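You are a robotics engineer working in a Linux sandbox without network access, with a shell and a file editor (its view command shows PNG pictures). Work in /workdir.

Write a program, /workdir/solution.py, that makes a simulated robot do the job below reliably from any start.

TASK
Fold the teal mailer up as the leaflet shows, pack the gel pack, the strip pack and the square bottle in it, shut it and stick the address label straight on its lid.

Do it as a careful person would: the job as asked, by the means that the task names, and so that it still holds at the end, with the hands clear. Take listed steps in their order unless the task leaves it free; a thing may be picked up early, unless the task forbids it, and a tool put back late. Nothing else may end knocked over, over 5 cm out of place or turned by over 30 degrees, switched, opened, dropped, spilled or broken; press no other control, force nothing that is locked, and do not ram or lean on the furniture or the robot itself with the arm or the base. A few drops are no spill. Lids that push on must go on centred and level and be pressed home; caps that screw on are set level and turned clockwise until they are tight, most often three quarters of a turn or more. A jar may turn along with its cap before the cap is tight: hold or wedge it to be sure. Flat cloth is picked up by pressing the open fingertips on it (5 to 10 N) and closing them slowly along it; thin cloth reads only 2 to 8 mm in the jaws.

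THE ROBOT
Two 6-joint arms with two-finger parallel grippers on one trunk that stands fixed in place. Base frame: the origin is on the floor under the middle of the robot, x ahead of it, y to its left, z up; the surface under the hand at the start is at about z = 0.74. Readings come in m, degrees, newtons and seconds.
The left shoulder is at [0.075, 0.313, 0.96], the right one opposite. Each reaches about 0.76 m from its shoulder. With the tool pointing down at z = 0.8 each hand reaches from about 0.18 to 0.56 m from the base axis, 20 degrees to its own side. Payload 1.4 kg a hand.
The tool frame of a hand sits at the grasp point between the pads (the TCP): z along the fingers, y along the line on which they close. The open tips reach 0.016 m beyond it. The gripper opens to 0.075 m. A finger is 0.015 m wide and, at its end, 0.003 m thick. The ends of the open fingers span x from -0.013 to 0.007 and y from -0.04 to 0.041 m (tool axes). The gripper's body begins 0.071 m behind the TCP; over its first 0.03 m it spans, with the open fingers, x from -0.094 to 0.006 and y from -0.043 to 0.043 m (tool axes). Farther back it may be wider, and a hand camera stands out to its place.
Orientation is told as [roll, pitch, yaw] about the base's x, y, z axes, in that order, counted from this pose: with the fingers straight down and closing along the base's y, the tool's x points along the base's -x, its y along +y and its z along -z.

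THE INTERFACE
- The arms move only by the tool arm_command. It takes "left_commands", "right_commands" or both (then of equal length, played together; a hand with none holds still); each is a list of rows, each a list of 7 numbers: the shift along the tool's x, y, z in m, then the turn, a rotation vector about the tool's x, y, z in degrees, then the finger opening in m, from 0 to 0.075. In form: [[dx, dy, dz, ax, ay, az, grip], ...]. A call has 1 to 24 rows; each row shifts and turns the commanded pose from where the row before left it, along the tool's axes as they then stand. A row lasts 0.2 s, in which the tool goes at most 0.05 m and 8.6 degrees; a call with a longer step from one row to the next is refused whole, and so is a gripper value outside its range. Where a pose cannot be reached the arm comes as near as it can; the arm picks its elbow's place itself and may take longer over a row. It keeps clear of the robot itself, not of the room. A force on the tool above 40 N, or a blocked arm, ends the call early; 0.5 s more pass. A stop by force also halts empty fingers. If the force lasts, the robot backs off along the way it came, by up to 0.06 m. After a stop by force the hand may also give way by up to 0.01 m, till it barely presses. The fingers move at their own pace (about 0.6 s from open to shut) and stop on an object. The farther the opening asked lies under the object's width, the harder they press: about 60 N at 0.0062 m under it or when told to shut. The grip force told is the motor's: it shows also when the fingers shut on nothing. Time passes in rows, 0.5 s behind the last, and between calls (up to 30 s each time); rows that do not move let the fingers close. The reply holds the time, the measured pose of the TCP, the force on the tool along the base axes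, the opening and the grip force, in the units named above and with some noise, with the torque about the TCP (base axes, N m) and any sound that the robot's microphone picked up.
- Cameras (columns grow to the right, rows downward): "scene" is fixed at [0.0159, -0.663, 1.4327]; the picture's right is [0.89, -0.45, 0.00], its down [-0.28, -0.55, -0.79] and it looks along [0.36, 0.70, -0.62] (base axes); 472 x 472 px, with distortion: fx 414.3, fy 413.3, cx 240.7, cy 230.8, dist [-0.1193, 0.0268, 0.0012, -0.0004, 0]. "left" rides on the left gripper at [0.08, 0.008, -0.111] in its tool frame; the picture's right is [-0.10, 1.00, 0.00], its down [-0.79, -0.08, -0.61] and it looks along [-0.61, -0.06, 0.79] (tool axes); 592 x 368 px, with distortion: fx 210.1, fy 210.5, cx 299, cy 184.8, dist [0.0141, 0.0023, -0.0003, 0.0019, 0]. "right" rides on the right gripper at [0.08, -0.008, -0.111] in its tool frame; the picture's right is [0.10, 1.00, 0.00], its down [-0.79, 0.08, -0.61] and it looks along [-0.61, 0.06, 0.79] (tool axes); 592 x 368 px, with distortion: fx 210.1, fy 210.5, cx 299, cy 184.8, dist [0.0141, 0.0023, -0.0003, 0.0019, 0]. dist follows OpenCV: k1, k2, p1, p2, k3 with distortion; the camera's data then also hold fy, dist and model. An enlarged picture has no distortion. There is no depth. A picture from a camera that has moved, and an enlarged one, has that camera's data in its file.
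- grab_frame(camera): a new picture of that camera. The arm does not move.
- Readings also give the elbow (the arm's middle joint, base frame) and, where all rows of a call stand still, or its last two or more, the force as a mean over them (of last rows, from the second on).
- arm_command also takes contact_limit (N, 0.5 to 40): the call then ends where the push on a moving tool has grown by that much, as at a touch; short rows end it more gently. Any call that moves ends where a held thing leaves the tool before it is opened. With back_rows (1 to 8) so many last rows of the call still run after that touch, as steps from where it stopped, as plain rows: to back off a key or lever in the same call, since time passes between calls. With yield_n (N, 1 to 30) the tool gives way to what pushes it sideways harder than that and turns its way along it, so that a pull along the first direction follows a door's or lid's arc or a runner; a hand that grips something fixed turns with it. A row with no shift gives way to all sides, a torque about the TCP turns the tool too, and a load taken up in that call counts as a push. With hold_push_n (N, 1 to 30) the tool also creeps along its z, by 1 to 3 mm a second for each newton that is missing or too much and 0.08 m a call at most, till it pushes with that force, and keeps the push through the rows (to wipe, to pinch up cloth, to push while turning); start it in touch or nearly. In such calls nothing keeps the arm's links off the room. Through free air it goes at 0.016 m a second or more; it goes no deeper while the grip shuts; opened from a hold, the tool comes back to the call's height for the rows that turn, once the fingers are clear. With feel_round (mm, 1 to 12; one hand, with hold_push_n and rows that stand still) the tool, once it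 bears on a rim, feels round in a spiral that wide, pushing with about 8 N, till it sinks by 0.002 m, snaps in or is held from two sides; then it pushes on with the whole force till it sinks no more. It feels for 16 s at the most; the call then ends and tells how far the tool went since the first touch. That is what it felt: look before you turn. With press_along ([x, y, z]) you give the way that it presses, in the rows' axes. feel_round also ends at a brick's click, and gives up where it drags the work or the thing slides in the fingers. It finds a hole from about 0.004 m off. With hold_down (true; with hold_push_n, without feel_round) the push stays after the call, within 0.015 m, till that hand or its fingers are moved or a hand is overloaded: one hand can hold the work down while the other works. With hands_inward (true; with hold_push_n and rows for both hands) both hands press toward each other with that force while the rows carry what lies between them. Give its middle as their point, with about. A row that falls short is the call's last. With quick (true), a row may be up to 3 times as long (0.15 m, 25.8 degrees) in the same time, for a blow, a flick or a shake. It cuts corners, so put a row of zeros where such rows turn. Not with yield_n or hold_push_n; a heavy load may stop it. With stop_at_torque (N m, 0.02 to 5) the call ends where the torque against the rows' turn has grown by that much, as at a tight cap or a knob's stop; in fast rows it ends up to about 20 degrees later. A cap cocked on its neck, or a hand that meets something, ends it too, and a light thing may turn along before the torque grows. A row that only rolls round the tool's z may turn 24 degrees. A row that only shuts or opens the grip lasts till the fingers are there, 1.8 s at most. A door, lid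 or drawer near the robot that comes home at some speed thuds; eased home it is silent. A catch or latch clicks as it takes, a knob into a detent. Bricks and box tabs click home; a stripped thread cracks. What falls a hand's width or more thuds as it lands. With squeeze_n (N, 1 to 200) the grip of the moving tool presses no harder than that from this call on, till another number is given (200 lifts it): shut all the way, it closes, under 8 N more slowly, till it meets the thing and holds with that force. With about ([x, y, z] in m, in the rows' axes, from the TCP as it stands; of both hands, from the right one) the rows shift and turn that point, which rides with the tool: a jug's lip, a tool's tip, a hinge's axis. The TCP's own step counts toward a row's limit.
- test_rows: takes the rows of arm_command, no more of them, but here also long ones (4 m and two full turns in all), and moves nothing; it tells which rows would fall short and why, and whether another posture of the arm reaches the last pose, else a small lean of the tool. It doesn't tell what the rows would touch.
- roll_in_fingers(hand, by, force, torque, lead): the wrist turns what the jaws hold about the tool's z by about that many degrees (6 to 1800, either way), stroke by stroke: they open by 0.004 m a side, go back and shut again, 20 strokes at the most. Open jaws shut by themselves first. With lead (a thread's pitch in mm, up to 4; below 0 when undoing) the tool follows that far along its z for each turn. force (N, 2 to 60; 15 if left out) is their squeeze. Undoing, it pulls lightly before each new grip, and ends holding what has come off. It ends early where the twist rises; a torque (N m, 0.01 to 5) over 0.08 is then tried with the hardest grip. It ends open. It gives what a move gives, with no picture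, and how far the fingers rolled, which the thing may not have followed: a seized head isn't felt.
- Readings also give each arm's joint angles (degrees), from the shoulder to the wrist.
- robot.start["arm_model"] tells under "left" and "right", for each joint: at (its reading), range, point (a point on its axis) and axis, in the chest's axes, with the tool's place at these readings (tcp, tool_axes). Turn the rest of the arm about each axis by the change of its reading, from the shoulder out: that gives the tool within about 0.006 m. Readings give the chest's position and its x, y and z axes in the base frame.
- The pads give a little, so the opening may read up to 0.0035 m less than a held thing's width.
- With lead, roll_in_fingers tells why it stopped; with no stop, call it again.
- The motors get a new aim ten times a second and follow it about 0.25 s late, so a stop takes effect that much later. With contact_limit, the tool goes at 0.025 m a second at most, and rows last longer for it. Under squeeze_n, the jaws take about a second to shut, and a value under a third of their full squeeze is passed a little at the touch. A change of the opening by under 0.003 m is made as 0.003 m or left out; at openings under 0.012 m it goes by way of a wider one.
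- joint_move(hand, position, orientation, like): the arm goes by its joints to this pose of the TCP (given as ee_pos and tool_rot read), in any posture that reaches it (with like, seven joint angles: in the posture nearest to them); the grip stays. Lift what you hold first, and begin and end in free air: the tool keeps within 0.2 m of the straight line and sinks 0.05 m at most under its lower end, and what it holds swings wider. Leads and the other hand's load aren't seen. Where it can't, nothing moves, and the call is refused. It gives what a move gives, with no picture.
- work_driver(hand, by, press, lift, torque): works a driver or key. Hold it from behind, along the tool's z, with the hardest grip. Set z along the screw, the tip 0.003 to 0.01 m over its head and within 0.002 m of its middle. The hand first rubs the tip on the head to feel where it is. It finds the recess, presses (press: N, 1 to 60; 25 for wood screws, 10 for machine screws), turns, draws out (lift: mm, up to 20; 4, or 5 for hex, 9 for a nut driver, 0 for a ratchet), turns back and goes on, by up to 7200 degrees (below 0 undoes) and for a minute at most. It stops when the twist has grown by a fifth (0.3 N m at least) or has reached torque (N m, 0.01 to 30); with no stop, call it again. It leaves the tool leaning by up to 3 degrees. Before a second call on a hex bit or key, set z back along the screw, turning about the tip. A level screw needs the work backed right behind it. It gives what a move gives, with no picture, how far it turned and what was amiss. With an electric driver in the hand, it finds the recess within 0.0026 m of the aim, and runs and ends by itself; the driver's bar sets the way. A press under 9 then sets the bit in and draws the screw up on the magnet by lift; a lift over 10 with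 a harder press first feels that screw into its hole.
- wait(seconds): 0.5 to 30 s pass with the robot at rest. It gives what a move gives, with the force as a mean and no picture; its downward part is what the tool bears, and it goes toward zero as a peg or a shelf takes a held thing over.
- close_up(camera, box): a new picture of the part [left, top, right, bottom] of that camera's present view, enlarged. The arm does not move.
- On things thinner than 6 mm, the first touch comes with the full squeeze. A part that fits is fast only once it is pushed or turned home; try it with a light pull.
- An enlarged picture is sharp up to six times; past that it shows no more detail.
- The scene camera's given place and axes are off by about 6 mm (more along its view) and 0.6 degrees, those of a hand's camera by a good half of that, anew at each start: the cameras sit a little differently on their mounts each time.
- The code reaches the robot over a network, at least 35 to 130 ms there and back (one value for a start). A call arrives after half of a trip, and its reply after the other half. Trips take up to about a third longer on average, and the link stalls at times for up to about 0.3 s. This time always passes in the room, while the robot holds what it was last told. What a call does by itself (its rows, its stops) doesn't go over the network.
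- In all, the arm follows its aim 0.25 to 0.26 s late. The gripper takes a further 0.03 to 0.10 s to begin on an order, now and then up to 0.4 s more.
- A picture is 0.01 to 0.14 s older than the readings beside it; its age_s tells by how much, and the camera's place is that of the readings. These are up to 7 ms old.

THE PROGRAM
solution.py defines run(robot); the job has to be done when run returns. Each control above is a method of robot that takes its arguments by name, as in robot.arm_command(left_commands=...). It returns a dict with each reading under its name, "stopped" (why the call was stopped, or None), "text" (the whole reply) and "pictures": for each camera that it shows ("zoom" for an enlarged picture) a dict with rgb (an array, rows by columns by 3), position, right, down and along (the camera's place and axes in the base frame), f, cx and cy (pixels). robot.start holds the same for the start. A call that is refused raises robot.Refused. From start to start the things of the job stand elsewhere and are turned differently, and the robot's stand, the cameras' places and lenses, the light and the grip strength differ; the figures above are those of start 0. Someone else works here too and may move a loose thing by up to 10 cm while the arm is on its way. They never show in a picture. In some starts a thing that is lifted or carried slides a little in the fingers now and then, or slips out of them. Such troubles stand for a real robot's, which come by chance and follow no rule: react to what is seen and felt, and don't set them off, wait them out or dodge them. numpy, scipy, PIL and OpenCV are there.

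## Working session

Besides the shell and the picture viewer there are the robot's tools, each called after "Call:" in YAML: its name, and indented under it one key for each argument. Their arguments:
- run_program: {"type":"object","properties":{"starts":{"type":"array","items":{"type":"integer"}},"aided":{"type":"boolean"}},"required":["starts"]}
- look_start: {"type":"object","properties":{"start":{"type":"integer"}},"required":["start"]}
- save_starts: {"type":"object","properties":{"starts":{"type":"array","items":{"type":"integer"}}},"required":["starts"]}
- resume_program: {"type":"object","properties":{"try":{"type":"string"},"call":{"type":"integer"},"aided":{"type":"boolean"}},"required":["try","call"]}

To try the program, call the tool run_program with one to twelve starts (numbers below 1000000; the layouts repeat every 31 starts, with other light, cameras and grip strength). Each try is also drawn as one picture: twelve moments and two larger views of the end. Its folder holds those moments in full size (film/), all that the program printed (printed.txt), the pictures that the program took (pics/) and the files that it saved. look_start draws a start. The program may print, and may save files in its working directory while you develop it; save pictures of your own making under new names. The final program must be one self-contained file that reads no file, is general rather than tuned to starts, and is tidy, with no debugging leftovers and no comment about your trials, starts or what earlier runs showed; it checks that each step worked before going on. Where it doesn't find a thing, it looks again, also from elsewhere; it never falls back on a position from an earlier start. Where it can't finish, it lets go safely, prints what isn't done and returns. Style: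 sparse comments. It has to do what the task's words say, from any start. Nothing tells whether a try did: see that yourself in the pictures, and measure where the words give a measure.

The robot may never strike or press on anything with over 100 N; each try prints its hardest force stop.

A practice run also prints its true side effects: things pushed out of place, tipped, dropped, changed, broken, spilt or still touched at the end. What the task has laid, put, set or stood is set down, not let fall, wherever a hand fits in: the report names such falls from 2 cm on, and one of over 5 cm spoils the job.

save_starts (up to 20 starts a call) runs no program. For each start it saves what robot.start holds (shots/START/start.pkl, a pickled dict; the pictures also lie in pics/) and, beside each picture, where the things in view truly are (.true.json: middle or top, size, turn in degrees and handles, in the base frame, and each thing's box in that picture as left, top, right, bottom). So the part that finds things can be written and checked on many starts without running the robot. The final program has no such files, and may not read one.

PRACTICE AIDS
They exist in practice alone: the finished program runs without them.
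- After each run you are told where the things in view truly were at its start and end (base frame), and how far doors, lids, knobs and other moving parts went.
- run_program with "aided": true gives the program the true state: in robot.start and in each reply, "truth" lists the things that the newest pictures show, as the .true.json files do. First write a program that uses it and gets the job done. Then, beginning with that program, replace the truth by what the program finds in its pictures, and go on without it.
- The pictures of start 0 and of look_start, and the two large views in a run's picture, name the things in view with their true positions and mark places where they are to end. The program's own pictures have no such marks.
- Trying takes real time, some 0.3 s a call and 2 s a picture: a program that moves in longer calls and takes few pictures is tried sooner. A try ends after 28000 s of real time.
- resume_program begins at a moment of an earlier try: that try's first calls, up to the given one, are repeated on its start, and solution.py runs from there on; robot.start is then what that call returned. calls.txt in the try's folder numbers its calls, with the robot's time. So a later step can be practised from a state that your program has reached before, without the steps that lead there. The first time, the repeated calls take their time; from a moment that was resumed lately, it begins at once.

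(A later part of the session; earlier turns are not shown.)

```bash
cd /workdir; cat src/e_job.py src/h_pack.py
```

```text
# ---------------------------------------------------------------- planning moves

def hand(p, yaw, lean=0.0, toward=None):
    """Fingertips at p, the sloping side of the fingers toward yaw, the tips leaning toward a bearing."""
    toward = yaw if toward is None else toward
    return pose(p, turn(vec(sin(toward), -cos(toward), 0) * lean) @ turn(Z * yaw) @ DOWN)


def sided(s, T):
    """A hand's pose in the mailer's frame, mirrored where s is -1."""
    return np.diag([s, 1, 1, 1]) @ T @ np.diag([1, s, 1, 1])


def backed(T, d):
    return T @ pose((0, 0, -d))


def in_reach(arm, T):
    """The pose, drawn toward the shoulder as far as the arm needs."""
    inward = unit((vec(60, 300 * arm.side, 0) - T[:3, 3]) * (1, 1, 0))
    return next((E for d in range(0, 200, 8) if arm.room(E := shifted(T, inward * d)) > 6), T)


def joint_line(arm, A, B):
    a, b = inverse(arm.side, A)[0], inverse(arm.side, B)[0]
    n = int(max(np.linalg.norm(A[:3, 3] - B[:3, 3]) / 28, abs(a - b).max() / 12)) + 1
    swept = [forward(arm.side, a + t * (b - a)) for t in np.arange(1, n) / n]
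    straight = [pose(p, T) for p, T in zip(np.linspace(A[:3, 3], B[:3, 3], n + 1)[1:], swept)]
    return (straight if all(arm.room(T) > 1 for T in straight) else swept) + [B]


class Mover:
    # The room wanted: to joint limits, the table, the trunk, things from casing and fingers, and the other arm.
    ROOM = vec(6, 12, 20, 12, 5, 20)
    edge = 0.0

    def __init__(self, robot):
        self.robot = robot
        self.body = Body(robot)
        self.left, self.right = self.body.left, self.body.right
        self.sight = Sight(robot, self.body)
        self.finder = Finder(self.sight)
        self.places, self.things, self.cards = {}, {}, {}

    def other(self, arm):
        return self.left if arm is self.right else self.right

    def go(self, arm, *path, **options):
        return self.body.move({arm: list(path)}, **options)

    def rest_pose(self, arm):
        return hand((300, 290 * arm.side, 940), -45 * arm.side, 25)

    def way(self, v, s=1):
        return self.sight.place[:3, :3] @ (vec(*v) * (s, 1, 1))

    def card(self, changes):
        """Points on each panel after these changes to the folds and the place."""
        folds = {**self.sight.folds, **changes}
        place = folds.pop('place', self.sight.place)
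        key = tuple(folds.values())
        if key not in self.cards:
            if len(self.cards) > 300:
                self.cards.clear()
            self.cards[key] = {name: apply(T, POINTS[name]) for name, T in frames(folds).items()}
        return {name: apply(place, points) for name, points in self.cards[key].items()}

    def obstacles(self, changes):
        return {name: p[p[:, 2] > TABLE + 8] for name, p in {**self.card(changes), **self.things}.items()}

    def crowding(self, changes):
        """How far the mailer would fall short of room to the things, the trunk and the table's edge."""
        card = np.vstack(list(self.card(changes).values()))[::3]
        gaps = [cKDTree(points).query(card, distance_upper_bound=60)[0].min() for points in self.things.values()]
        gaps += [card[:, 0].min() - 150, apply(changes['place'], block((-70, 70), (-54, 54), (0,)))[:, 0].min() - self.edge + 15]
        return np.maximum(0, 1 - np.array(gaps) / 25)

    def postures(self, arm, aim=None):
        """Where the arm is and, if it pushes, where it is commanded to be."""
        aim = aim or Aim(arm.goal, arm.grip, arm.push)
        poses = [aim.T] + ([bent(arm.side, aim.T, aim.push)] if np.linalg.norm(aim.push) > 3 else [])
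        return [Posture(arm.side, T, aim.grip) for T in poses]

    def room(self, scenes):
        """The room of each hand in each scene (arm -> aim); an arm that is left out stays where it is."""
        present, found = {arm: self.postures(arm) for arm in (self.left, self.right)}, []
        for scene in scenes:
            placed = {**present, **{arm: self.postures(arm, aim) for arm, aim in scene.items()}}
            apart = min(a.gap(b) for a in placed[self.left] for b in placed[self.right])
            parts = self.obstacles({k: v for aim in scene.values() for k, v in aim.folds.items()})
            for arm, aim in scene.items():
                me = placed[arm][0]
                firm, soft = (np.vstack([NOTHING] + [p for name, p in parts.items() if (name in aim.touch) == touched])
                              for touched in (False, True))
                casing, finger = hand_gaps(aim.T, aim.grip, firm)
                found.append((min(arm.room(p.T) for p in placed[arm]), me.table_gap(),
                              min(p.trunk_gap() for p in placed[arm]),
                              min(casing, hand_gaps(aim.T, aim.grip, soft)[0], me.link_gap(firm), me.link_gap(soft)),
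                              finger, apart))
        return np.array(found)

    def wants(self, scenes):
        """How far the scenes fall short of the room wanted."""
        flips = 0
        for arm in (self.left, self.right):
            joints = [inverse(arm.side, scene[arm].T)[0][5] for scene in scenes if arm in scene]
            flips += (abs(np.diff(joints)) > 170).sum()
        moved = [self.crowding(aim.folds) for scene in scenes for aim in scene.values() if 'place' in aim.folds]
        return np.r_[np.ravel(moved), np.maximum(0, 1 - self.room(scenes) / self.ROOM).ravel(), 10.0 * flips]

    def plan(self, make, usual, spread, choices=((),)):
        """Values near the usual ones, after one of the choices, for which the scenes from make have room."""
        def cost(choice, values):
            return np.square(self.wants(make(*choice, *values))).sum()

        found = []
        for choice in sorted(choices, key=lambda choice: cost(choice, usual)):
            values = search(lambda values: self.wants(make(*choice, *values)), usual, spread)
            found.append((cost(choice, values), (*choice, *values)))
            if found[-1][0] < 0.3:
                break
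        best = min(found)[1]
        least = self.room(make(*best)).min(0)
        log('plan', make.__name__, np.round(best), least.round(), min(found)[0], why(self, make(*best)))
        if (least < (0, -2, -5, -4, -4, -8)).any():
            raise NoRoom('the hands have no room')
        return best

    def plan_scenes(self, make, *ranges):
        return make(*self.plan(make, *ranges))

    def route(self, arm, T, grip):
        """A clear way from where the hand is to T."""
        A, best = arm.goal, (np.inf, None)
        for rise, out in [(0, 0)] + [(r, o) for o in (0, 70, 150) for r in (30, 70, 120, 180, 240)]:
            tops = [pose((*E[:2, 3], max(E[2, 3], min(A[2, 3], T[2, 3]) + rise)), E) for E in (A, T)]
            tops = [shifted(E, (-out / 3, out * arm.side, 0)) for E in tops] if rise else []
            stops = [A, *tops, T]
            aims = [Aim(E, grip) for P, Q in zip(stops, stops[1:]) for E in joint_line(arm, P, Q)]
            cost = (rise + out) / 500 + 3 * np.square(self.wants([{arm: aim} for aim in aims])[:-7]).sum()
            if cost < best[0]:
                best = cost, aims
            if best[0] < 0.3 + rise / 500:
                break
        if best[0] > 2:
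            log('route', arm.name, best[0], self.room([{arm: aim} for aim in best[1]]).min(0).round(), len(best[1]), why(self, [{arm: aim} for aim in best[1]]))
        return best[1]

    def travel(self, arm, aim, *then, **options):
        if arm.strayed:
            self.body.jump(arm, arm.at)
        return self.go(arm, *self.route(arm, aim.T, aim.grip), *then, **options)

    def park(self, arm):
        self.travel(arm, Aim(self.rest_pose(arm), arm.grip), speed=200)

    def overview(self, arms):
        """Pictures of the table from above, ending in the rest pose."""
        shots = []
        for x, z, lean in ((300, 1010, 0), (470, 1000, 18), (None, None, None)):
            self.body.move({arm: [Aim(hand((x, 300 * arm.side, z), 0, lean) if x else self.rest_pose(arm), 0)]
                            for arm in arms}, speed=200, rest=1)
            shots += [self.sight.shoot(arm.name) for arm in arms]
        return shots

    def note_thing(self, name, place):
        self.places[name] = place
        if name == LABEL:
            self.things[name] = solid(place @ pose((0, 25, -FEEDER_TOP / 2)), (120, 143, FEEDER_TOP), 15)
        else:
            self.things[name] = solid(place @ pose(Z * SIZES[name][2] / 2), SIZES[name])

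    def find(self, name, shots, near=None):
        """Looks for a thing in the pictures: on its side of the table, or at a place and then round about it."""
        x, y, _ = np.moveaxis(GRID, 2, 0)
        table = (x > self.edge) & (x < 820) & (abs(y) < 600)
        if near is None:
            areas = [((y < -100) if name == LABEL else (y > -50), 0.45)]
        else:
            areas = [(np.hypot(x - near[0, 3], y - near[1, 3]) < reach, least) for reach, least in ((22, 0.7), (150, 0.45))]
        for area, least in areas:
            score, place = self.finder.search(name, shots, table & area, self.places)
            if score > least:
                fitted = self.finder.refine(name, shots, place)
                if np.linalg.norm((fitted - place)[:3, 3]) < 22:
                    self.note_thing(name, fitted)
                    log('find', name, score, off(name, fitted))
                    return True
        log('missed', name, score)
        return False

    def survey(self):
        arms = self.left, self.right
        shots = self.overview(arms) + [self.sight.shoot('scene')]
        log('blank', self.sight.find_blank(shots[-3:]))
        for shot in shots[::-1][:3]:
            log('fit', self.sight.fit([shot], (24, 18, 12, 8, 5, 3, 3)))
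        for arm in arms:
            self.calibrate(arm)
        for shot in shots:
            self.finder.sort_pixels(shot)
        keep_shots(self, 'survey', shots)
        self.edge, self.things['border'] = self.finder.free_table(shots)
        far = self.things['border'][(self.things['border'][:, 0] > self.edge + 300) & (abs(self.things['border'][:, 1]) < 450)]
        self.things['leaflet'] = np.vstack([far + (0.3 * z, 0, z) for z in range(15, 200, 25)])
        log('edge', self.edge, far[:, 0].min(), err(self))
        for name in SIZES:
            if not self.find(name, [shot for shot in shots if shot.camera == ('right' if name == LABEL else 'left')]):
                raise Failure(f'the {name} is not to be seen')

    def calibrate(self, arm):
        centre, s, tips = apply(self.sight.place, (0, 40, 0)), arm.side, False
        ahead = bearing(centre - (60, 300 * s, 0))
        for back, height, yaw, lean, toward in ((60, 110, 0, 25, 0), (30, 70, -60, 25, -40), (10, 60, 0, 15, 0),
                                                (50, 70, 70, 25, 50)):
            p = centre + (-back * cos(ahead), -back * sin(ahead), height)
            self.go(arm, Aim(in_reach(arm, hand(p, ahead + s * yaw, lean, ahead + s * toward)), 0 if tips else 75), rest=1)
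            tips = tips or self.sight.see_fingertips(arm)
            log('calib', tips, self.sight.fit([self.sight.shoot(arm.name)], (14, 10, 6, 4, 3)))
        self.go(arm, Aim(self.rest_pose(arm), 0))




# ---------------------------------------------------------------- the things to pack

# Where each lies in the mailer, how the hand leans as it sets it down, and how far before that place it comes down.
SLOTS = {GEL: (flat(-24, -5, 0, 3), -4, 0), STRIPS: (flat(-26, -5, 0, 20), -4, 0), BOTTLE: (flat(46, 12, 90, 3), 43, 10)}
CLEAR_FROM = 335


def grasp(name, place, flip, lean):
    """The fingertips across a thing that lies at this place."""
    height = SIZES[name][2]
    tip = max(6, height / 2 - 4)
    return place @ hand((cos(flip) * (0.65 * height - tip) * np.tan(np.radians(lean)), 0, tip), flip, lean)


class Packer(Closer):
    def pick_aims(self, name, place, *stance):
        T, wide = grasp(name, place, *stance), min(75, SIZES[name][1] + 30)
        return [Aim(in_reach(self.left, backed(T, 75)), wide), Aim(T, wide, touch=(name,)),
                Aim(shifted(T, Z * 38), SIZES[name][1], touch=(name,))]

    def holds(self, name):
        return -3.5 < self.left.width - SIZES[name][1] < 3

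    def glance(self, arm):
        shot = self.sight.shoot(arm.name)
        self.finder.sort_pixels(shot)
        return shot

    def spot(self, name):
        """Looks again from where the left hand is; tells whether the thing still lies where it was."""
        arm, old = self.left, self.places[name]
        if not self.find(name, [self.glance(arm)], old):
            self.park(arm)
            shots = self.overview([arm])
            for shot in shots:
                self.finder.sort_pixels(shot)
            keep_shots(self, 'lost', shots)
            if not self.find(name, shots):
                raise Failure(f'the {name} is not to be seen')
            return False
        change = inv(old) @ self.places[name]
        if abs(bearing(change[:, 0])) > 90:
            self.note_thing(name, self.places[name] @ flat(0, 0, 180, 0))
        return np.linalg.norm(change[:2, 3]) < 20 and abs(wrap(bearing(change[:, 0]), 180)) < 15

    def pick(self, name, flip, lean):
        arm = self.left
        self.travel(arm, self.pick_aims(name, self.places[name], flip, min(lean, 5))[0], rest=1)
        if not self.spot(name):
            return False
        above, there, lifted = self.pick_aims(name, self.places[name], flip, lean)
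        self.go(arm, above, Aim(backed(there.T, 35), there.grip))
        self.go(arm, there, speed=90, rest=1)
        self.go(arm, Aim(there.T, 0), rest=8, squeeze_n=10)
        if arm.width > SIZES[name][1] + 1:
            self.go(arm, Aim(there.T, 0), rest=5)
        log('picked', name, arm.width, state(self, arm))
        self.in_hand = inv(arm.at) @ self.places[name]
        if self.holds(name):
            self.go(arm, Aim(lifted.T, 0), speed=80)
        if not self.holds(name):
            self.go(arm, Aim(arm.goal, there.grip), above, squeeze_n=200)
            return False
        del self.things[name]
        return True

    def put_down(self, name, place, T, play, *way):
        """Lowers the held thing till it rests, lets go and draws back; tells whether all of that went as it should."""
        arm = self.left
        self.go(arm, *(way or [shifted(T, Z * 10)]), speed=70, rest=1)
        kept = self.holds(name)
        self.go(arm, Aim(T, 0, -Z * 1.5), speed=25, rest=1)
        log('down', name, state(self, arm))
        self.go(arm, Aim(T, SIZES[name][1] + play), rest=3, squeeze_n=200)
        self.go(arm, backed(T, 30), in_reach(arm, backed(T, 85)), speed=90)
        self.note_thing(name, place)
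        return kept

    def free_spots(self, name):
        """Places beside the work, the nearest first."""
        others = cKDTree(np.vstack([points for other, points in self.things.items() if other != name])[:, :2])
        spots, start = [], self.places[name]
        for x, y, yaw in block(np.arange(max(self.edge + 45, 290), 540, 15), np.arange(380, 520, 15), range(0, 360, 30)):
            spot = flat(x, y, yaw)
            corners = apply(spot, corners_of(name))
            if corners[:, 1].min() > CLEAR_FROM + 15 and corners[:, 0].min() > self.edge + 15 and np.hypot(x - 60, y - 300) < 490:
                gap = others.query(solid(spot, SIZES[name], 25)[:, :2])[0].min()
                spots.append((np.linalg.norm((spot - start)[:2, 3]) / 5 + abs(wrap(yaw - bearing(start[:, 0]))) / 4
                              + 10 * max(0, 45 - gap) - y / 4, x, y, yaw))
        return [flat(*spot[1:]) for spot in sorted(spots)]

    def pull_near(self, name):
        """Hooks the shut fingertips behind a thing that lies too far out to be grasped, and draws it nearer."""
        arm = self.left

        def pulling(side, yaw, lean, beyond):
            place = self.places[name]
            out = unit((place[:3, 3] - (60, 300, 0)) * (1, 1, 0))
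            across = place[:3, 1] * np.sign(place[:3, 1] @ out)
            T = hand(place[:3, 3] + across * (SIZES[name][1] / 2 + beyond) + Z * 7, bearing(out) + side * yaw, lean, bearing(out))
            drawn = shifted(T, -unit(across + out) * (beyond + 60))
            over = shifted(T, Z * (SIZES[name][2] + 8) - out * 10)
            return [{arm: aim} for aim in (Aim(in_reach(arm, backed(over, 50)), 0), Aim(over, 0), Aim(T, 0),
                                           Aim(drawn, 0, touch=(name,)), Aim(shifted(drawn, Z * 55 + out * 5), 0, touch=(name,)))]

        stance = self.plan(pulling, (40, 42, 32), (50, 20, 22), SIGNS[1])
        self.travel(arm, pulling(*stance)[0][arm], rest=1)
        if self.spot(name):
            self.go(arm, *[scene[arm] for scene in pulling(*stance)[1:]], speed=70, rest=1)
            self.go(arm, in_reach(arm, backed(arm.goal, 50)), rest=1)
            self.note_thing(name, shifted(self.places[name], unit((vec(60, 300, TABLE) - self.places[name][:3, 3])) * 55))
            self.spot(name)

    def set_aside(self, name, clear_from=CLEAR_FROM):
        """Moves a thing that lies in the way of the folding, or too far out for packing, to a place beside the work."""
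        arm = self.left
        for _ in range(7):
            if self.things[name][:, 1].min() > clear_from and np.hypot(*self.places[name][:2, 3] - (60, 300)) < 510:
                return
            spots = self.free_spots(name)

            def moving(k, flip, lean):
                return [{arm: aim} for place in (self.places[name], spots[k]) for aim in self.pick_aims(name, place, flip, lean)]

            try:
                k, *stance = self.plan(moving, (10,), (40,), [(k, flip) for k in (0, 3, 10, 30) for flip in (0, 180)])
            except NoRoom:
                self.pull_near(name)
                continue
            if self.pick(name, *stance):
                _, there, lifted = self.pick_aims(name, spots[k], *stance)
                self.go(arm, *joint_line(arm, arm.goal, lifted.T), speed=120)
                if not self.put_down(name, spots[k], there.T, 25):
                    self.spot(name)
        raise Failure(f'the {name} cannot be moved aside')

    def slot_aims(self, name, lean, slid=0, **changes):
        place, (slot, _, ahead) = changes.get('place', self.sight.place), SLOTS[name]
        T, width = grasp(name, place @ slot @ pose(-X * slid), 0, lean), SIZES[name][1]
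        over = shifted(T, Z * 70 - place[:3, 1] * ahead)
        return [Aim(over, width, folds=changes), Aim(T, width, folds=changes, touch=[*SLOTS, *NAMES])]

    def slid_in_hand(self, name, flip):
        """How far the held thing lies off its place between the fingers, along its length."""
        expected = self.left.at @ self.in_hand
        shot = self.glance(self.left)
        keep_shots(self, 'over', [shot])
        seen = self.finder.refine(name, [shot], expected, (0, 4), 'not card or blue' if name == STRIPS else 'not card')
        log('in hand', (inv(expected) @ seen)[:3, 3], rotvec(inv(expected) @ seen))
        return (inv(expected) @ seen)[0, 3] * cos(flip)

    def lies_inside(self, name):
        """Whether a thing that has left the fingers shows inside the mailer."""
        inside = (abs(apply(inv(self.sight.place), GRID)[..., :2]) < (70, 35)).all(2)
        score, place = self.finder.search(name, [self.glance(self.left)], inside, {})
        if score > 0.45:
            self.note_thing(name, place)
        return score > 0.45

    def pack(self, name):
        arm, (slot, usual, _) = self.left, SLOTS[name]

        def packing(flip, lean):
            aims = self.pick_aims(name, self.places[name], flip, lean) + self.slot_aims(name, lean)
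            return [{arm: aim} for aim in aims]

        for _ in range(5):
            self.set_aside(name, -np.inf)
            flip, lean = self.plan(packing, (usual,), (6,), ((0,), (180,)))
            if not self.pick(name, flip, lean):
                continue
            self.look(self.right, moved=6)
            over = self.slot_aims(name, lean)[0].T
            beside, before = (pose(apply(self.sight.place, (x, y, over[2, 3] - TABLE)), over) for x, y in ((-265, 50), (-190, -25)))
            self.go(arm, *joint_line(arm, arm.goal, in_reach(arm, shifted(arm.goal, Z * 35))), speed=120)
            self.travel(arm, Aim(beside, 0), before, over, speed=120, rest=1)
            slid = self.slid_in_hand(name, flip) if self.holds(name) else np.inf
            done = abs(slid) < 20
            if done:
                over, T = (aim.T for aim in self.slot_aims(name, lean, slid - np.clip(slid, -5, 5)))
                done = self.put_down(name, self.sight.place @ slot, T, 8, over, shifted(over, -Z * 62), shifted(T, Z * 4))
                snap(self, 'packed', ('left',), arm=arm)
                log('packed', name, off(name, self.places[name]))
            done = done or not self.holds(name) and self.lies_inside(name)
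            self.go(arm, shifted(before, Z * 15), shifted(beside, Z * 15))
            if done:
                return
            above, there, lifted = self.pick_aims(name, self.places[name], flip, lean)
            if self.holds(name):
                self.travel(arm, Aim(lifted.T, 0))
                self.put_down(name, self.places[name], there.T, 25)
            else:
                self.go(arm, Aim(arm.goal, above.grip), squeeze_n=200)
                self.spot(name)
        raise Failure(f'the {name} cannot be packed')

    def fill(self):
        def filling(*there):
            away = Aim(self.rest_pose(self.right), 0)
            scenes = [{self.left: self.slot_aims(name, lean, place=flat(*there))[1], self.right: away}
                      for name, (_, lean, _) in SLOTS.items()]
            return scenes + [{self.right: self.holding(flat(*there))}]

        self.set_tray(flat(*self.plan(filling, (max(self.edge + 50, 385), 10, -50), (30, 60, 15))))
        save(self, 'tray')
        for name in SLOTS:
            self.pack(name)
        self.park(self.left)
        for name in SLOTS:
            del self.things[name]
```

```bash
cd /workdir; cat src/f_fold.py | head -300
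```

```text
# ---------------------------------------------------------------- folding

def family(name):
    """A panel and all that hangs on it."""
    return [name] + [n for child in CREASES if PANELS[child][0] == name for n in family(child)]


def side_parts(s):
    return family(('outer', s)) + [('front ear', s), ('back ear', s)]


class Pinch:
    """Where the fingertips hold a panel: this far along its crease and from it, slanting toward the crease's end."""

    def __init__(self, name, flip, along, radius, slant):
        _, at, out, _ = PANELS[name]
        side = abs(np.cross(out, Z))
        z = -out * cos(slant) - side * sin(slant)
        self.name, self.flip, self.along, self.radius, self.slant = name, flip, along, radius, slant
        double = name[0] == 'outer'
        self.local = pose(at + side * along + out * radius + double * 3.3 * Z, np.c_[np.cross(flip * Z, z), flip * Z, z])
        self.touch = side_parts(name[1]) if double else family(name)

    def aim(self, place, folds, grip=0, press=0, back=0):
        T = backed(place @ frames(folds)[self.name] @ self.local, back)
        return Aim(T, grip, -Z * press, {**folds, 'place': place}, () if grip else self.touch)

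    def seen(self, sight, T):
        """The pinch that a hand at T really has."""
        parent, at, out, _ = PANELS[self.name]
        side = abs(np.cross(out, Z))
        T = inv(sight.place @ frames(sight.folds)[parent]) @ T
        p = T[:3, 3] - at
        return Pinch(self.name, self.flip, p @ side, np.hypot(p @ out, p[2]), -np.degrees(np.arcsin(T[:3, 2] @ side)))


def tipped(place, angle):
    """The mailer tipped up about its front crease."""
    return place @ about(vec(0, -54, 0), X * angle)


class Folder(Mover):
    EAR_STANCES = {-1: (28, 0, 160, 0, 150), 1: (38, 0, 180, 0, 145)}
    # The inner fingertip's x and z, the hand's roll and opening, and the folds of the outer wall and the rest.
    ROLL = np.array([(234, 12, 38, 0, 0, 0), (205, 10, 42, 0, 8, 4), (196, 30, 42, 0, 16, 12), (164, 50, 36, 0, 35, 25),
                     (130, 70, 32, 42, 58, 25), (98, 81, 29, 68, 88, 20), (73, 78, 26, 66, 90, 60),
                     (52, 68, 20, 62, 90, 85), (54, 48, 12, 55, 90, 110), (62, 30, 4, 44, 90, 135),
                     (70, 19, 0, 35, 90, 150), (87, 38, 0, 16, 90, 178)], float)
    ROLL_AGAIN = np.vstack([ROLL[:4], [(130, 84, 38, 75, 50, 115), (95, 84, 38, 75, 60, 115), (66, 82, 38, 62, 80, 115),
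                                       (57, 76, 34, 53, 90, 115), (57, 50, 16, 46, 90, 120)], ROLL[9:]])
    grip, misfit = None, np.eye(4)

    def arm_at(self, s):
        return self.right if s > 0 else self.left

    def look(self, *arms, moved=0):
        """Fits the mailer to new pictures; searches for it where it doesn't lie as expected."""
        sight, best = self.sight, (-1,)
        if moved:
            sight.expect_place(sight.place, moved)
        before = sight.x.copy(), sight.P.copy()
        for _ in range(3):
            shots = [sight.zoom('scene', np.vstack(list(self.card({}).values())), 8 + moved / 2)]
            shots += [sight.shoot(arm.name) for arm in arms]
            share = sight.fit(shots, [r for r in (30, 24, 18) if r < 2 * moved] + [14, 10, 6, 4, 3])
            best = max(best, (share, sight.x.copy(), sight.P.copy()), key=lambda fit: fit[0])
            place, folds = sight.place, sight.folds
            offset = climb(lambda d: sum(shot.overlap(place @ flat(*d * (6, 6, 3), 0), folds) for shot in shots), 3, (4, 2, 1))
            log('look', share, offset, err(self))
            if np.linalg.norm(offset) < (3 if share > 0.4 else 1):
                break
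            sight.keep(*before)
            sight.expect_place(place @ flat(*offset * (6, 6, 3), 0), 12)
            moved = max(moved, 12)
        sight.keep(*best[1:])
        return best[0]

    def let_go(self, arm, width=36, back=45):
        self.go(arm, Aim(arm.goal, arm.grip), Aim(arm.goal, width), rest=2)
        self.go(arm, in_reach(arm, backed(arm.goal, back)))

    def follow(self, arm, aim_at, stops, effort, most):
        """Goes through the stops against a crease, each time with as much more effort as the last step lacked.

        The aims' pushes are those for each newton of effort along the way.
        """
        for stop in stops:
            aim = aim_at(stop)
            ahead = unit((aim.T - aim_at(stop - 1).T)[:3, 3])
            aim.push *= effort
            self.go(arm, aim, speed=90)
            lag = (arm.goal - arm.at)[:3, 3] @ ahead
            effort = float(np.clip(effort + 0.9 * arm.stiffness(ahead) * lag, 0.5, most))
            if stop == stops[-1]: log('follow', stop, lag, effort, state(self, arm))
        return effort

    def steer(self, arm, aim_at, stops, effort, most, sure=True):
        """Goes through the stops against a crease, with as much push as it takes to get to each.

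        The aims' pushes give the way in which the effort is expected.
        """
        aside = np.zeros(3)
        for stop in stops:
            for attempt in range(7):
                aim = aim_at(stop)
                ahead = unit(aim.push)
                aim.push = ahead * effort + aside
                self.go(arm, aim, speed=70)
                lag = (aim_at(stop).T - arm.at)[:3, 3]
                more, behind = 0.8 * arm.push_for(lag), lag @ ahead
                effort = float(np.clip(effort + more @ ahead + 0.3 * attempt * (behind > 3), 0, most))
                aside += more - ahead * (more @ ahead)
                aside *= min(1, most / 2 / (np.linalg.norm(aside) + 1e-9))
                if behind < 3.5 and np.linalg.norm(lag - behind * ahead) < 4:
                    break
            log('steer', stop, attempt, self.sight.place[:3, :3].T @ lag, effort, self.sight.place[:3, :3].T @ aside)
            if behind > 7 and sure:
                raise Failure('a crease does not give')
            aside /= 2
        return effort

    def pry_pose(self, flip, x, pitch, roll, shift=0, rise=0):
        """Open fingers, one tip at the front wall's edge and one on the floor; a roll below 0 lifts the second."""
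        R = turn(X * -roll) @ turn(Y * pitch) @ turn(Z * 90 * (1 - flip)) @ DOWN
        across = turn(X * -roll) @ Y * 37.5
        edge = vec(x, shift - 111.3, rise)
        return self.sight.place @ pose(edge + (across if roll < -2.3 else vec(0, 75, 3) - across), R)

    def pry_front(self, clear=245):
        """Catches the front wall's edge with one fingertip and levers it up about the other, which holds the floor down."""
        def prying(side, flip, half, x, pitch, roll):
            return [{self.arm_at(side): Aim(self.pry_pose(flip, half * x, pitch, *where), 75, -Z * press, touch=family('front'))}
                    for where, press in (((-8, -10, 35), 0), ((0,), 20), ((roll,), 20))]

        side, flip, half, x, pitch, most = self.plan(prying, (45, 0, 28), (22, 22, 8), SIGNS[3])
        arm = self.arm_at(side)

        def at(*where):
            return self.pry_pose(flip, half * x, pitch, *where)

        def pressing(roll, grip, drive=6, press=25, share=1.0):
            T = about(apply(level, Y * flip * 37.5), self.way(-X) * (roll + 2.3)) @ level
            return Aim(T, grip, self.way((0, drive, -press)), twist=np.cross(T[:3, 1] * flip * 39, -Z * press * share))

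        self.travel(arm, Aim(at(-8, -10, 35), 75), rest=1)
        self.look(arm, moved=6)
        self.go(arm, at(-8, -10, 10), Aim(at(-8, -10), 75, -Z * 2), Aim(at(-8, 7), 75, self.way((0, 1, -2))), speed=30, rest=1)
        cramped = clear - apply(self.sight.place, Y * -111)[0]
        if cramped > 15:
            self.go(arm, Aim(at(-8, cramped + 10), 75, self.way((0, 1, -2))), at(-8, cramped, 40), speed=40)
            self.sight.expect_place(self.sight.place @ pose(Y * (cramped + 8)), 1)
            return self.look(arm, moved=16)
        shift = (arm.at - at(-8))[:3, 3] @ self.way(Y)
        self.go(arm, Aim(at(-2.3, shift), 75, self.way((0, 1.5, -16))), speed=30, rest=2)
        level, reached = arm.at, 0
        self.go(arm, pressing(-2.3, 75, share=0.9), rest=1)
        self.go(arm, pressing(-2.3, 0, share=0.9), rest=3, squeeze_n=11)
        for roll, press in ((3, 25), (8, 24), (14, 22), (20, 22), (most, 22)):
            if self.go(arm, pressing(roll, 0, press=press), spin=20, again=0)['stopped'] or arm.width < 50:
                break
            reached = roll
        log('pry', reached, arm.width)
        self.go(arm, Aim(pressing(reached, 0).T, 75, -Z * 12), rest=3, squeeze_n=200)
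        self.go(arm, pressing(reached, 0).T, at(0, -5, 45))
        front = self.sight.folds['front']
        self.sight.expect('front', max(front, 0.5 * (front + 1.2 * reached - 8)), 5)
        self.sight.expect_place(self.sight.place @ pose(Y * max(0, shift)), 1)
        self.look(arm, moved=8)

    def front_aims(self, flip, along, slant):
        """Steep open fingers come down before the raised front wall, move on till its edge touches them, and shut."""
        place, front = self.sight.place, self.sight.folds['front']
        steep = max(front, min(front + 35, 65))
        depth = min(27, (57.3 * sin(front) - 5 * cos(steep) - 6 * abs(sin(slant))) / sin(steep))
        pinch = Pinch('front', flip, along, 57.3 - depth, slant)
        shut = shifted(pinch.aim(place, {'front': steep}).T,
                       57.3 * self.way((0, cos(steep) - cos(front), sin(front) - sin(steep))))
        wide = shifted(shut, 17 * self.way((0, sin(steep), cos(steep))))
        before = shifted(wide, self.way(-Y) * 12)
        return pinch, steep, [Aim(T, grip, touch=family('front')) for T, grip in (
            (backed(before, 45), 38), (before, 38), (shifted(wide, self.way(Y) * 3), 38), (shut, 0))]

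    def take_front(self, arm, *stance):
        pinch, steep, aims = self.front_aims(*stance)
        self.travel(arm, aims[0])
        self.go(arm, *aims[1:], speed=50, rest=3)
        self.go(arm, pinch.aim(self.sight.place, {'front': steep}, press=6), speed=50, rest=2)
        log('front taken', steep, pinch.radius, arm.width)
        if not 1 < arm.width < 4.5:
            self.let_go(arm)
            return None
        return pinch, steep

    def carrying(self, pinch, there, angles, press, count):
        """Aims that slide the mailer to a place while the front wall's fold goes from one angle to another."""
        return [pinch.aim(blend(self.sight.place, there, t), {'front': np.interp(t, (0, 1), angles)}, press=press)
                for t in np.linspace(0, 1, count)]

    def cranking(self, flip, along, slant, *there):
        pinch = Pinch('front', flip, along, 33, slant)
        aims = [pinch.aim(flat(*there), {'front': front}, press=press) for front, press in ((60, 0), (100, 8), (156, 16))]
        aims[-1].T = shifted(aims[-1].T, Z * 12)
        return [{self.left: aim} for aim in aims]

    def bring_front(self, goal):
        """Takes the front wall with either hand, bends it up and slides the mailer toward this place."""
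        def bringing(side, flip, half, along, slant, *there):
            pinch, steep, aims = self.front_aims(flip, half * along, slant)
            aims = aims[:3:2] + self.carrying(pinch, flat(*there), (steep, 90), 7, 4) + [pinch.aim(flat(*there), {'front': 62})]
            return [{self.arm_at(side): aim} for aim in aims]

        side, flip, half, along, slant, *there = self.plan(bringing, (42, 0, *goal), (20, 25, 60, 120, 70), SIGNS[3])
        arm, there = self.arm_at(side), flat(*there)
        taken = self.take_front(arm, flip, half * along, slant)
        if taken:
            pinch, steep = taken
            self.go(arm, *self.carrying(pinch, there, (steep, 90), 7, 9), speed=100, rest=1)
            self.go(arm, *[pinch.aim(there, {'front': a}, press=4) for a in (75, 62)])
            self.let_go(arm)
            self.sight.expect_place(there, 6)
            self.sight.expect('front', 50, 8)
        self.park(arm)
        self.look(self.left, self.right, moved=14)

    def crank_front(self):
        """Folds the front wall so far over that it springs back to upright."""
        arm = self.left

        def cranking(flip, along, slant, *there):
            return [{arm: aim} for aim in self.front_aims(flip, along, slant)[2][:3:2]] + self.cranking(flip, along, slant, *there)

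        start = self.sight.place
        flip, along, slant, *there = self.plan(cranking, (-38, -8, *start[:2, 3], bearing(start[:, 0])), (18, 15, 50, 60, 25),
                                               SIGNS[1])
        taken, there = self.take_front(arm, flip, along, slant), flat(*there)
        if taken:
            pinch, steep = taken
            self.go(arm, *self.carrying(pinch, there, (steep, 70), 3, 4), rest=1)
            self.sight.expect_place(there, 6)
            self.go(arm, *[pinch.aim(there, {'front': a}, press=8 + max(0, a - 110) / 5) for a in np.linspace(80, 156, 9)], rest=1)
            snap(self, 'over', arm=arm)
            self.robot.wait(seconds=30)
            self.go(arm, *[pinch.aim(there, {'front': a}, press=(a - 80) / 6) for a in range(145, 84, -10)])
            self.let_go(arm)
            self.sight.expect('front', 85, 8)
            for s in (1, -1):
                self.sight.expect(('front ear', s), -28, 8)
        self.park(arm)
        self.look(self.left, self.right, moved=8)

    def fold_front(self):
        goal = self.plan(self.cranking, (-38, -8, max(self.edge + 80, 400), -40, -45), (18, 15, 80, 100, 35), SIGNS[1])[3:]
        for attempt in itertools.count():
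            place, front = self.sight.place, self.sight.folds['front']
            if front > 75:
                return
            if attempt > 14:
                raise Failure('the front wall does not stay up')
            try:
                if front < max(12, 20 - attempt):
                    self.pry_front()
                elif front < 38 or np.linalg.norm(place[:2, 3] - goal[:2]) > 50 or abs(wrap(bearing(place[:, 0]) - goal[2])) > 20:
                    self.bring_front(goal)
                else:
                    self.crank_front()
            except NoRoom:
                self.pry_front(min(300, apply(place, Y * -111)[0] + 20))

    def fold_back(self):
        """One hand lifts the mailer by its front wall; the other takes the lid and folds the back wall with it."""
        left, right, start, front = self.left, self.right, self.sight.place, self.sight.folds['front']

        def stages(flip, along, slant, lid_slant, *there):
            wall, lid, place = Pinch('front', flip, along, 30, slant), Pinch('lid', -1, -72, 28, lid_slant), flat(*there)
            raised = tipped(shifted(place, Z * 35), 22)
            return wall, lid, [
                {right: wall.aim(start, {'front': front}, 40)},
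                {right: wall.aim(raised, {'front': 52}), left: lid.aim(raised, {'front': 52}, 60)},
                {right: Aim(self.rest_pose(right), 0), left: lid.aim(place, {'back': 132, 'lid': -6}, press=10)},
                {left: lid.aim(raised, {'front': 52}, 60, back=85)}]

        def lifting(*values):
            return stages(*values)[2]

        def holding(side, x, y, yaw, lean, toward):
            held = Aim(place @ hand((x, y, 3), side + yaw, lean, toward), 0, -Z * 15)
            return [{right: held, left: lid.aim(place, {'back': back})} for back in (45, 95)]

        values = self.plan(lifting, (45, 10, -62, *start[:2, 3], bearing(start[:, 0])), (30, 25, 12, 50, 60, 25),
                           SIGNS[1])
        (wall, lid, scenes), place = stages(*values), flat(*values[-3:])
        held = holding(*self.plan(holding, (40, 10, 0, 28, 90), (30, 15, 30, 8, 40), ((0,), (180,))))[0][right]
        raised = shifted(place, Z * 35)
        self.travel(right, wall.aim(start, {'front': front}, 40, back=50), scenes[0][right])
        self.go(right, wall.aim(start, {'front': front}), rest=3)
        self.go(right, wall.aim(shifted(start, Z * 15), {'front': 55}), wall.aim(raised, {'front': 45}),
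                wall.aim(raised, {'front': 30}), rest=4, speed=100)
        self.sight.expect_place(place, 5)
        shots = [self.sight.zoom('scene', np.vstack(list(self.card(scenes[1][left].folds).values())), 30),
                 self.sight.shoot('left')]
```

```bash
cd /workdir; sed -n 300,545p src/f_fold.py
```

```text
                 self.sight.shoot('left')]
        tilt = max(range(0, 46, 2), key=lambda t: sum(shot.overlap(tipped(raised, t), {'front': 30 + t}) for shot in shots))
        taking = lid.aim(tipped(raised, tilt), {}, 60)
        self.things['shown'] = np.vstack(list(self.card(taking.folds).values()))
        self.travel(left, Aim(backed(taking.T, 85), 60))
        del self.things['shown']
        self.go(left, taking, Aim(taking.T, 0), rest=3, speed=100)
        self.body.move({right: [wall.aim(tipped(place, 16), {'front': front})],
                        left: [lid.aim(tipped(place, 16), {})]}, speed=80, rest=1)
        self.let_go(right)
        self.travel(right, Aim(backed(held.T, 60), 0))
        snap(self, 'down', ('scene',), arm=left)
        self.body.move({right: [Aim(shifted(held.T, Z * 20), 0), Aim(held.T, 0, -Z * 4), held],
                        left: [lid.aim(tipped(place, 16), {})] + [lid.aim(place, {'back': 40})] * 2}, speed=80)
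        snap(self, 'held', ('scene',), arm=left)

        def folding(back, steep=False):
            aim = lid.aim(place, {'back': back, 'lid': min(0, (115 - back) / 3)})
            slope = max(160, back + 20) if steep else back
            aim.push = self.way((0, -sin(slope), cos(slope))) / cos(slope - back)
            return aim

        effort = self.follow(left, folding, (58, 76, 92), 2, 9)
        self.follow(left, lambda back: folding(back, True), (92,), effort, 9)
        self.sight.expect('back', 90, 5)
        self.go(right, Aim(right.goal, 0), backed(right.goal, 70))
        self.park(right)
        self.follow(left, lambda back: folding(back, True), (108, 122, 134, 134), effort, 11)
        snap(self, 'over', ('scene',), arm=left)
        self.robot.wait(seconds=15)
        self.go(left, *[lid.aim(place, {'back': back}, press=8) for back in range(120, 89, -10)], rest=1)
        self.sight.expect('back', 88, 6)
        self.sight.expect('lid', 0, 5)
        self.look(right, moved=12)
        self.grip = lid.seen(self.sight, left.at)
        log('pinch', self.grip.along, self.grip.radius, self.grip.slant)

    def holding(self, place, press=12, lift=0, back=90):
        """The hand that holds the lid or a finished side wall presses the mailer on the table."""
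        folds = {'back': back, 'lid': 0} if self.grip.name == 'lid' else {self.grip.name: 90}
        aim = self.grip.aim(shifted(place @ self.misfit, Z * lift), folds)
        aim.push = -press * place[:3, :3] @ (0, cos(back), sin(back))
        return aim

    def ear_aim(self, place, s, t, angle, lean, yaw, toward, last_yaw, last_toward):
        wall, share = 'back' if t > 0 else 'front', np.clip(angle / 160, 0, 1)
        spoke, ahead = (vec(cos(a), -t * sin(a), 0) for a in (angle, angle + 90))
        leaning = about(vec(0, t * 54, HALF), X * t * (self.sight.folds[wall] - 90))
        p = vec(95, t * 54, 22) + (36 + max(0, -angle) / 4) * spoke - 7 * ahead
        p[1] = apply(leaning, p)[1]
        T = place @ sided(s, hand(p, yaw + share * (last_yaw - yaw), lean, toward + share * (last_toward - toward)))
        name = wall + ' ear', s
        return Aim(T, 0, place[:3, :3] @ (ahead * (s, 1, 1)), {name: max(-28, angle)}, (name, wall) if angle > -40 else ())

    def ear_scenes(self, place, s, t, *stance):
        aims = [self.ear_aim(place, s, t, angle, *stance) for angle in (-52, 30, 100, 155)]
        return [{self.arm_at(s): aim} for aim in [Aim(backed(aims[0].T, 45), 0, folds=aims[0].folds)] + aims]

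    def fold_ear(self, s, t):
        arm, place = self.arm_at(s), self.sight.place

        def sweeping(*stance):
            return self.ear_scenes(place, s, t, *stance)

        stance = self.plan(sweeping, self.EAR_STANCES[t], (14, 40, 40, 40, 40))
        scenes = sweeping(*stance)
        self.travel(arm, scenes[0][arm], Aim(scenes[1][arm].T, 0))
        effort = 1
        self.follow(arm, lambda angle: self.ear_aim(place, s, t, angle, *stance), (-10, 25, 60, 95, 125, 150, 150), effort, 5)
        snap(self, 'ear', (arm.name,), arm=arm)
        self.robot.wait(seconds=5)
        back = [self.ear_aim(place, s, t, angle, *stance).T for angle in (125, 95, 65)]
        self.go(arm, *back, backed(back[-1], 50))
        self.sight.expect(('back ear' if t > 0 else 'front ear', s), 85, 10)
        snap(self, 'ear', (arm.name,), arm=arm)

    def right_front(self, s):
        """Pushes the front wall upright, so that its ear lies low enough for the side wall to close over it."""
        arm, place = self.arm_at(s), self.sight.place

        def pushing(x, yaw, lean, toward):
            return [{arm: Aim(place @ sided(s, hand((x, y, z), yaw, lean, toward)), 0, self.way((0, push, 0)), touch=touch)}
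                    for y, z, push, touch in ((-80, 85, 0, ()), (-80, 38, 0, ()), (-57, 38, 2, ('front', ('front ear', s))))]

        above, before, pushed = (scene[arm] for scene in self.plan_scenes(pushing, (70, 0, 15, 130), (20, 40, 15, 50)))
        self.travel(arm, above, before)
        self.go(arm, pushed, speed=60, rest=3)
        snap(self, 'pushed', (arm.name,), arm=arm)
        self.go(arm, before, above)
        snap(self, 'left', (arm.name,), arm=arm)

    def side_aim(self, place, s, stage, y, pitch, table=ROLL):
        x, z, roll, grip, outer, rest = (np.interp(stage, 10 * np.arange(len(table)), column) for column in table.T)
        R = turn(Y * roll) @ turn(X * pitch * min(1, stage / 40)) @ turn(Z * 90) @ DOWN
        T = place @ sided(s, pose(vec(x, y, z) + turn(Y * roll) @ X * grip / 2, R))
        push = vec(-s, 0, 0) if stage < 65 else vec(-s / 2, 0, -1) if stage < 75 else -Z
        return Aim(T, grip, place[:3, :3] @ push, {('outer', s): outer, ('top', s): rest / 2, ('inner', s): rest / 2},
                   side_parts(s))

    def side_scenes(self, place, s, *stance):
        return [{self.arm_at(s): self.side_aim(place, s, stage, *stance)} for stage in (0, 40, 70, 110)]

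    def roll_side(self, s):
        arm, holder, place, table = self.arm_at(s), self.arm_at(-s), self.sight.place, self.ROLL

        def rolling(*stance):
            return self.side_scenes(place, s, *stance)

        def aim_at(stage):
            return self.side_aim(self.sight.place, s, stage, *stance, table)

        stance = self.plan(rolling, (0, 30), (12, 15))
        self.travel(arm, Aim(shifted(aim_at(0).T, Z * 30), 0), aim_at(0).T)
        self.go(holder, self.holding(place, 0, 55 if self.grip.name == 'lid' else 35), rest=1)
        self.go(arm, aim_at(10).T, speed=80)
        self.go(holder, self.holding(place, 0), self.holding(place))
        for name, angle in (('outer', 6), ('top', 4), ('inner', 4)):
            self.sight.expect((name, s), angle, 3)
        self.steady(holder)
        snap(self, 'under', (arm.name,), arm=arm)
        effort = self.follow(arm, aim_at, (20, 30, 40), 1.5, 8)
        for _ in range(3):
            effort = self.steer(arm, aim_at, (50, 60, 70), effort, 10, sure=False)
            if arm.lag < 9:
                self.follow(arm, aim_at, (80, 90, 100), min(effort, 4), 4)
            snap(self, 'rolled', (arm.name,), arm=arm)
            if arm.lag < 12 and self.latch_side(arm, s, aim_at(100).T, aim_at(110).T, stance[1]):
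                return
            table, effort = self.ROLL_AGAIN, 2
            self.go(arm, Aim(arm.at, 50), Aim(shifted(arm.at, Z * (TABLE + 95 - arm.at[2, 3])), 50), squeeze_n=200)
            self.go(arm, Aim(shifted(aim_at(40).T, Z * 45), 75), Aim(aim_at(40).T, 75))
        raise Failure('a side wall does not click home')

    def latch_side(self, arm, s, low, high, pitch):
        """Narrows the double wall, rising so that its tabs ride over the floor, and strokes them down into their slots."""
        clicks = self.body.clicks
        self.go(arm, Aim(low, 35))
        for squeeze in (24, 16, 35, 20):
            self.go(arm, Aim(high, 14), speed=14, rest=1)
            self.go(arm, Aim(high, 17.5), Aim(shifted(high, -Z * 18), 17.5, -Z * 2), speed=30)
            self.go(arm, Aim(arm.goal, 0, -Z * 3), Aim(shifted(high, -Z * 24), 0, -Z * 6), speed=6, rest=2, squeeze_n=squeeze)
            snap(self, 'shut', (arm.name,), arm=arm)
            for push in (8, 14):
                if arm.at[2, 3] > TABLE + 11 and self.body.clicks < clicks + 2:
                    self.go(arm, Aim(arm.at, 0, -Z * push), rest=2, squeeze_n=3.5)
            self.go(arm, Aim(arm.at, 14), rest=2, squeeze_n=200)
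            snap(self, 'open', (arm.name,), arm=arm)
            if self.body.clicks > clicks:
                break
        self.go(arm, Aim(arm.at, 36), rest=1)
        x = abs(apply(inv(self.sight.place), arm.at[:3, 3])[0]) - 2
        top = self.sight.place @ sided(s, pose((x, 0, 62), turn(X * pitch) @ turn(Z * 90) @ DOWN))
        self.go(arm, Aim(shifted(top, Z * 20), 36))
        if self.body.clicks < clicks + 2:
            self.go(arm, Aim(shifted(top, Z * 20), 0), rest=2)
            self.go(arm, shifted(top, Z * 5), top, speed=25)
            for push in (3, 7, 11, 15):
                if self.body.clicks < clicks + 2 and arm.at[2, 3] > TABLE + 50:
                    self.go(arm, Aim(top, 0, -Z * push), rest=2)
                    log('press', push, self.body.clicks - clicks, state(self, arm))
            self.go(arm, top, shifted(top, Z * 20))
        snap(self, 'pressed', (arm.name,), arm=arm)
        return self.body.clicks > clicks

    def take_side(self, s):
        arm, place = self.arm_at(s), self.sight.place

        def taking(along, slant):
            pinch = Pinch(('outer', s), 1, along, 32, slant)
            return [{arm: pinch.aim(place, {('outer', s): 90}, 36, back=back)} for back in (45, 0)]

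        along, slant = self.plan(taking, (-5, -25), (15, 20))
        self.travel(arm, *[scene[arm] for scene in taking(along, slant)])
        self.grip, self.misfit = Pinch(('outer', s), 1, along, 32, slant), np.eye(4)
        self.go(arm, self.holding(place, 0), self.holding(place, 0), rest=2)
        self.go(arm, self.holding(place))
        snap(self, 'taken', (arm.name,), arm=arm)

    def carry(self, holder, place, back=90, rounds=1):
        start = self.sight.place
        change = inv(start) @ place
        if np.linalg.norm(change[:2, 3]) > 8 or abs(bearing(change[:, 0])) > 3:
            self.go(holder, *[self.holding(blend(start, place, t), 0, 6) for t in np.linspace(0, 1, 6)], rest=1)
            self.go(holder, self.holding(place, 2), self.holding(place))
            self.sight.expect_place(place, 8)
        self.steady(holder, back, rounds)

    def steady(self, holder, back=90, rounds=5):
        """Looks how the held mailer stands, and takes the kink out of back wall and lid."""
        by_lid = self.grip.name == 'lid'
        for left in range(rounds, 0, -1):
            held = self.sight.place @ self.misfit
            self.go(holder, self.holding(self.sight.place, back=back), rest=1)
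            self.sight.expect('back', back - 5 * by_lid, 7 if by_lid else 2)
            self.sight.expect('lid', 4, 7)
            self.look(self.other(holder), moved=7)
            self.misfit = inv(self.sight.place) @ held
            kink = 58 * (cos(self.sight.folds['back']) - cos(back)) * by_lid
            if abs(kink) < 3 or left == 1:
                break
            self.misfit = self.misfit @ pose(-Y * np.clip(kink, -10, 10))

    def fold_side(self, s):
        arm, holder = self.arm_at(s), self.arm_at(-s)
        leaning = 80 if self.grip.name == 'lid' else 90

        def tucking(*there):
            return [{**scene, holder: self.holding(flat(*there), back=leaning)} for t in (-1, 1)
                    for scene in self.ear_scenes(flat(*there), s, t, *self.EAR_STANCES[t])[1::3]]

        def rolling(pitch, *there):
            return [{**scene, holder: self.holding(flat(*there))} for scene in self.side_scenes(flat(*there), s, 0, pitch)[::3]]

        there = self.plan(tucking, (max(self.edge + 85, 360), -10 * s, -90 + 15 * s), (50, 140, 25))
        self.carry(holder, flat(*there), leaning, 3)
        self.fold_ear(s, -1)
        self.steady(holder, leaning, 3)
        self.fold_ear(s, 1)
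        self.steady(holder, rounds=2)
        self.right_front(s)
        save(self, f'ears{s}')
        there = self.plan(rolling, (30, *there), (15, 60, 160, 25))[1:]
        if np.linalg.norm(there[:2] - self.sight.place[:2, 3]) > 25:
            self.park(arm)
        self.carry(holder, flat(*there))
        self.roll_side(s)
        for name in side_parts(s):
            self.sight.expect(name, {'top': 82, 'inner': 98}.get(name[0], 90), 1)
        self.sight.expect('front', 88, 2)

    def fold_sides(self):
        self.fold_side(1)
        self.take_side(1)
        self.let_go(self.left, 40, 85)
        self.park(self.left)
        save(self, 'right')
        self.fold_side(-1)
        self.sight.expect('front', 90, 1)
        self.park(self.left)

    def set_tray(self, place):
        """The right hand, which holds a side wall, sets the mailer in a place and leaves it."""
        self.carry(self.right, place)
        self.let_go(self.right, 30, 50)
        self.park(self.right)
        self.look(self.left, self.right, moved=6)
```

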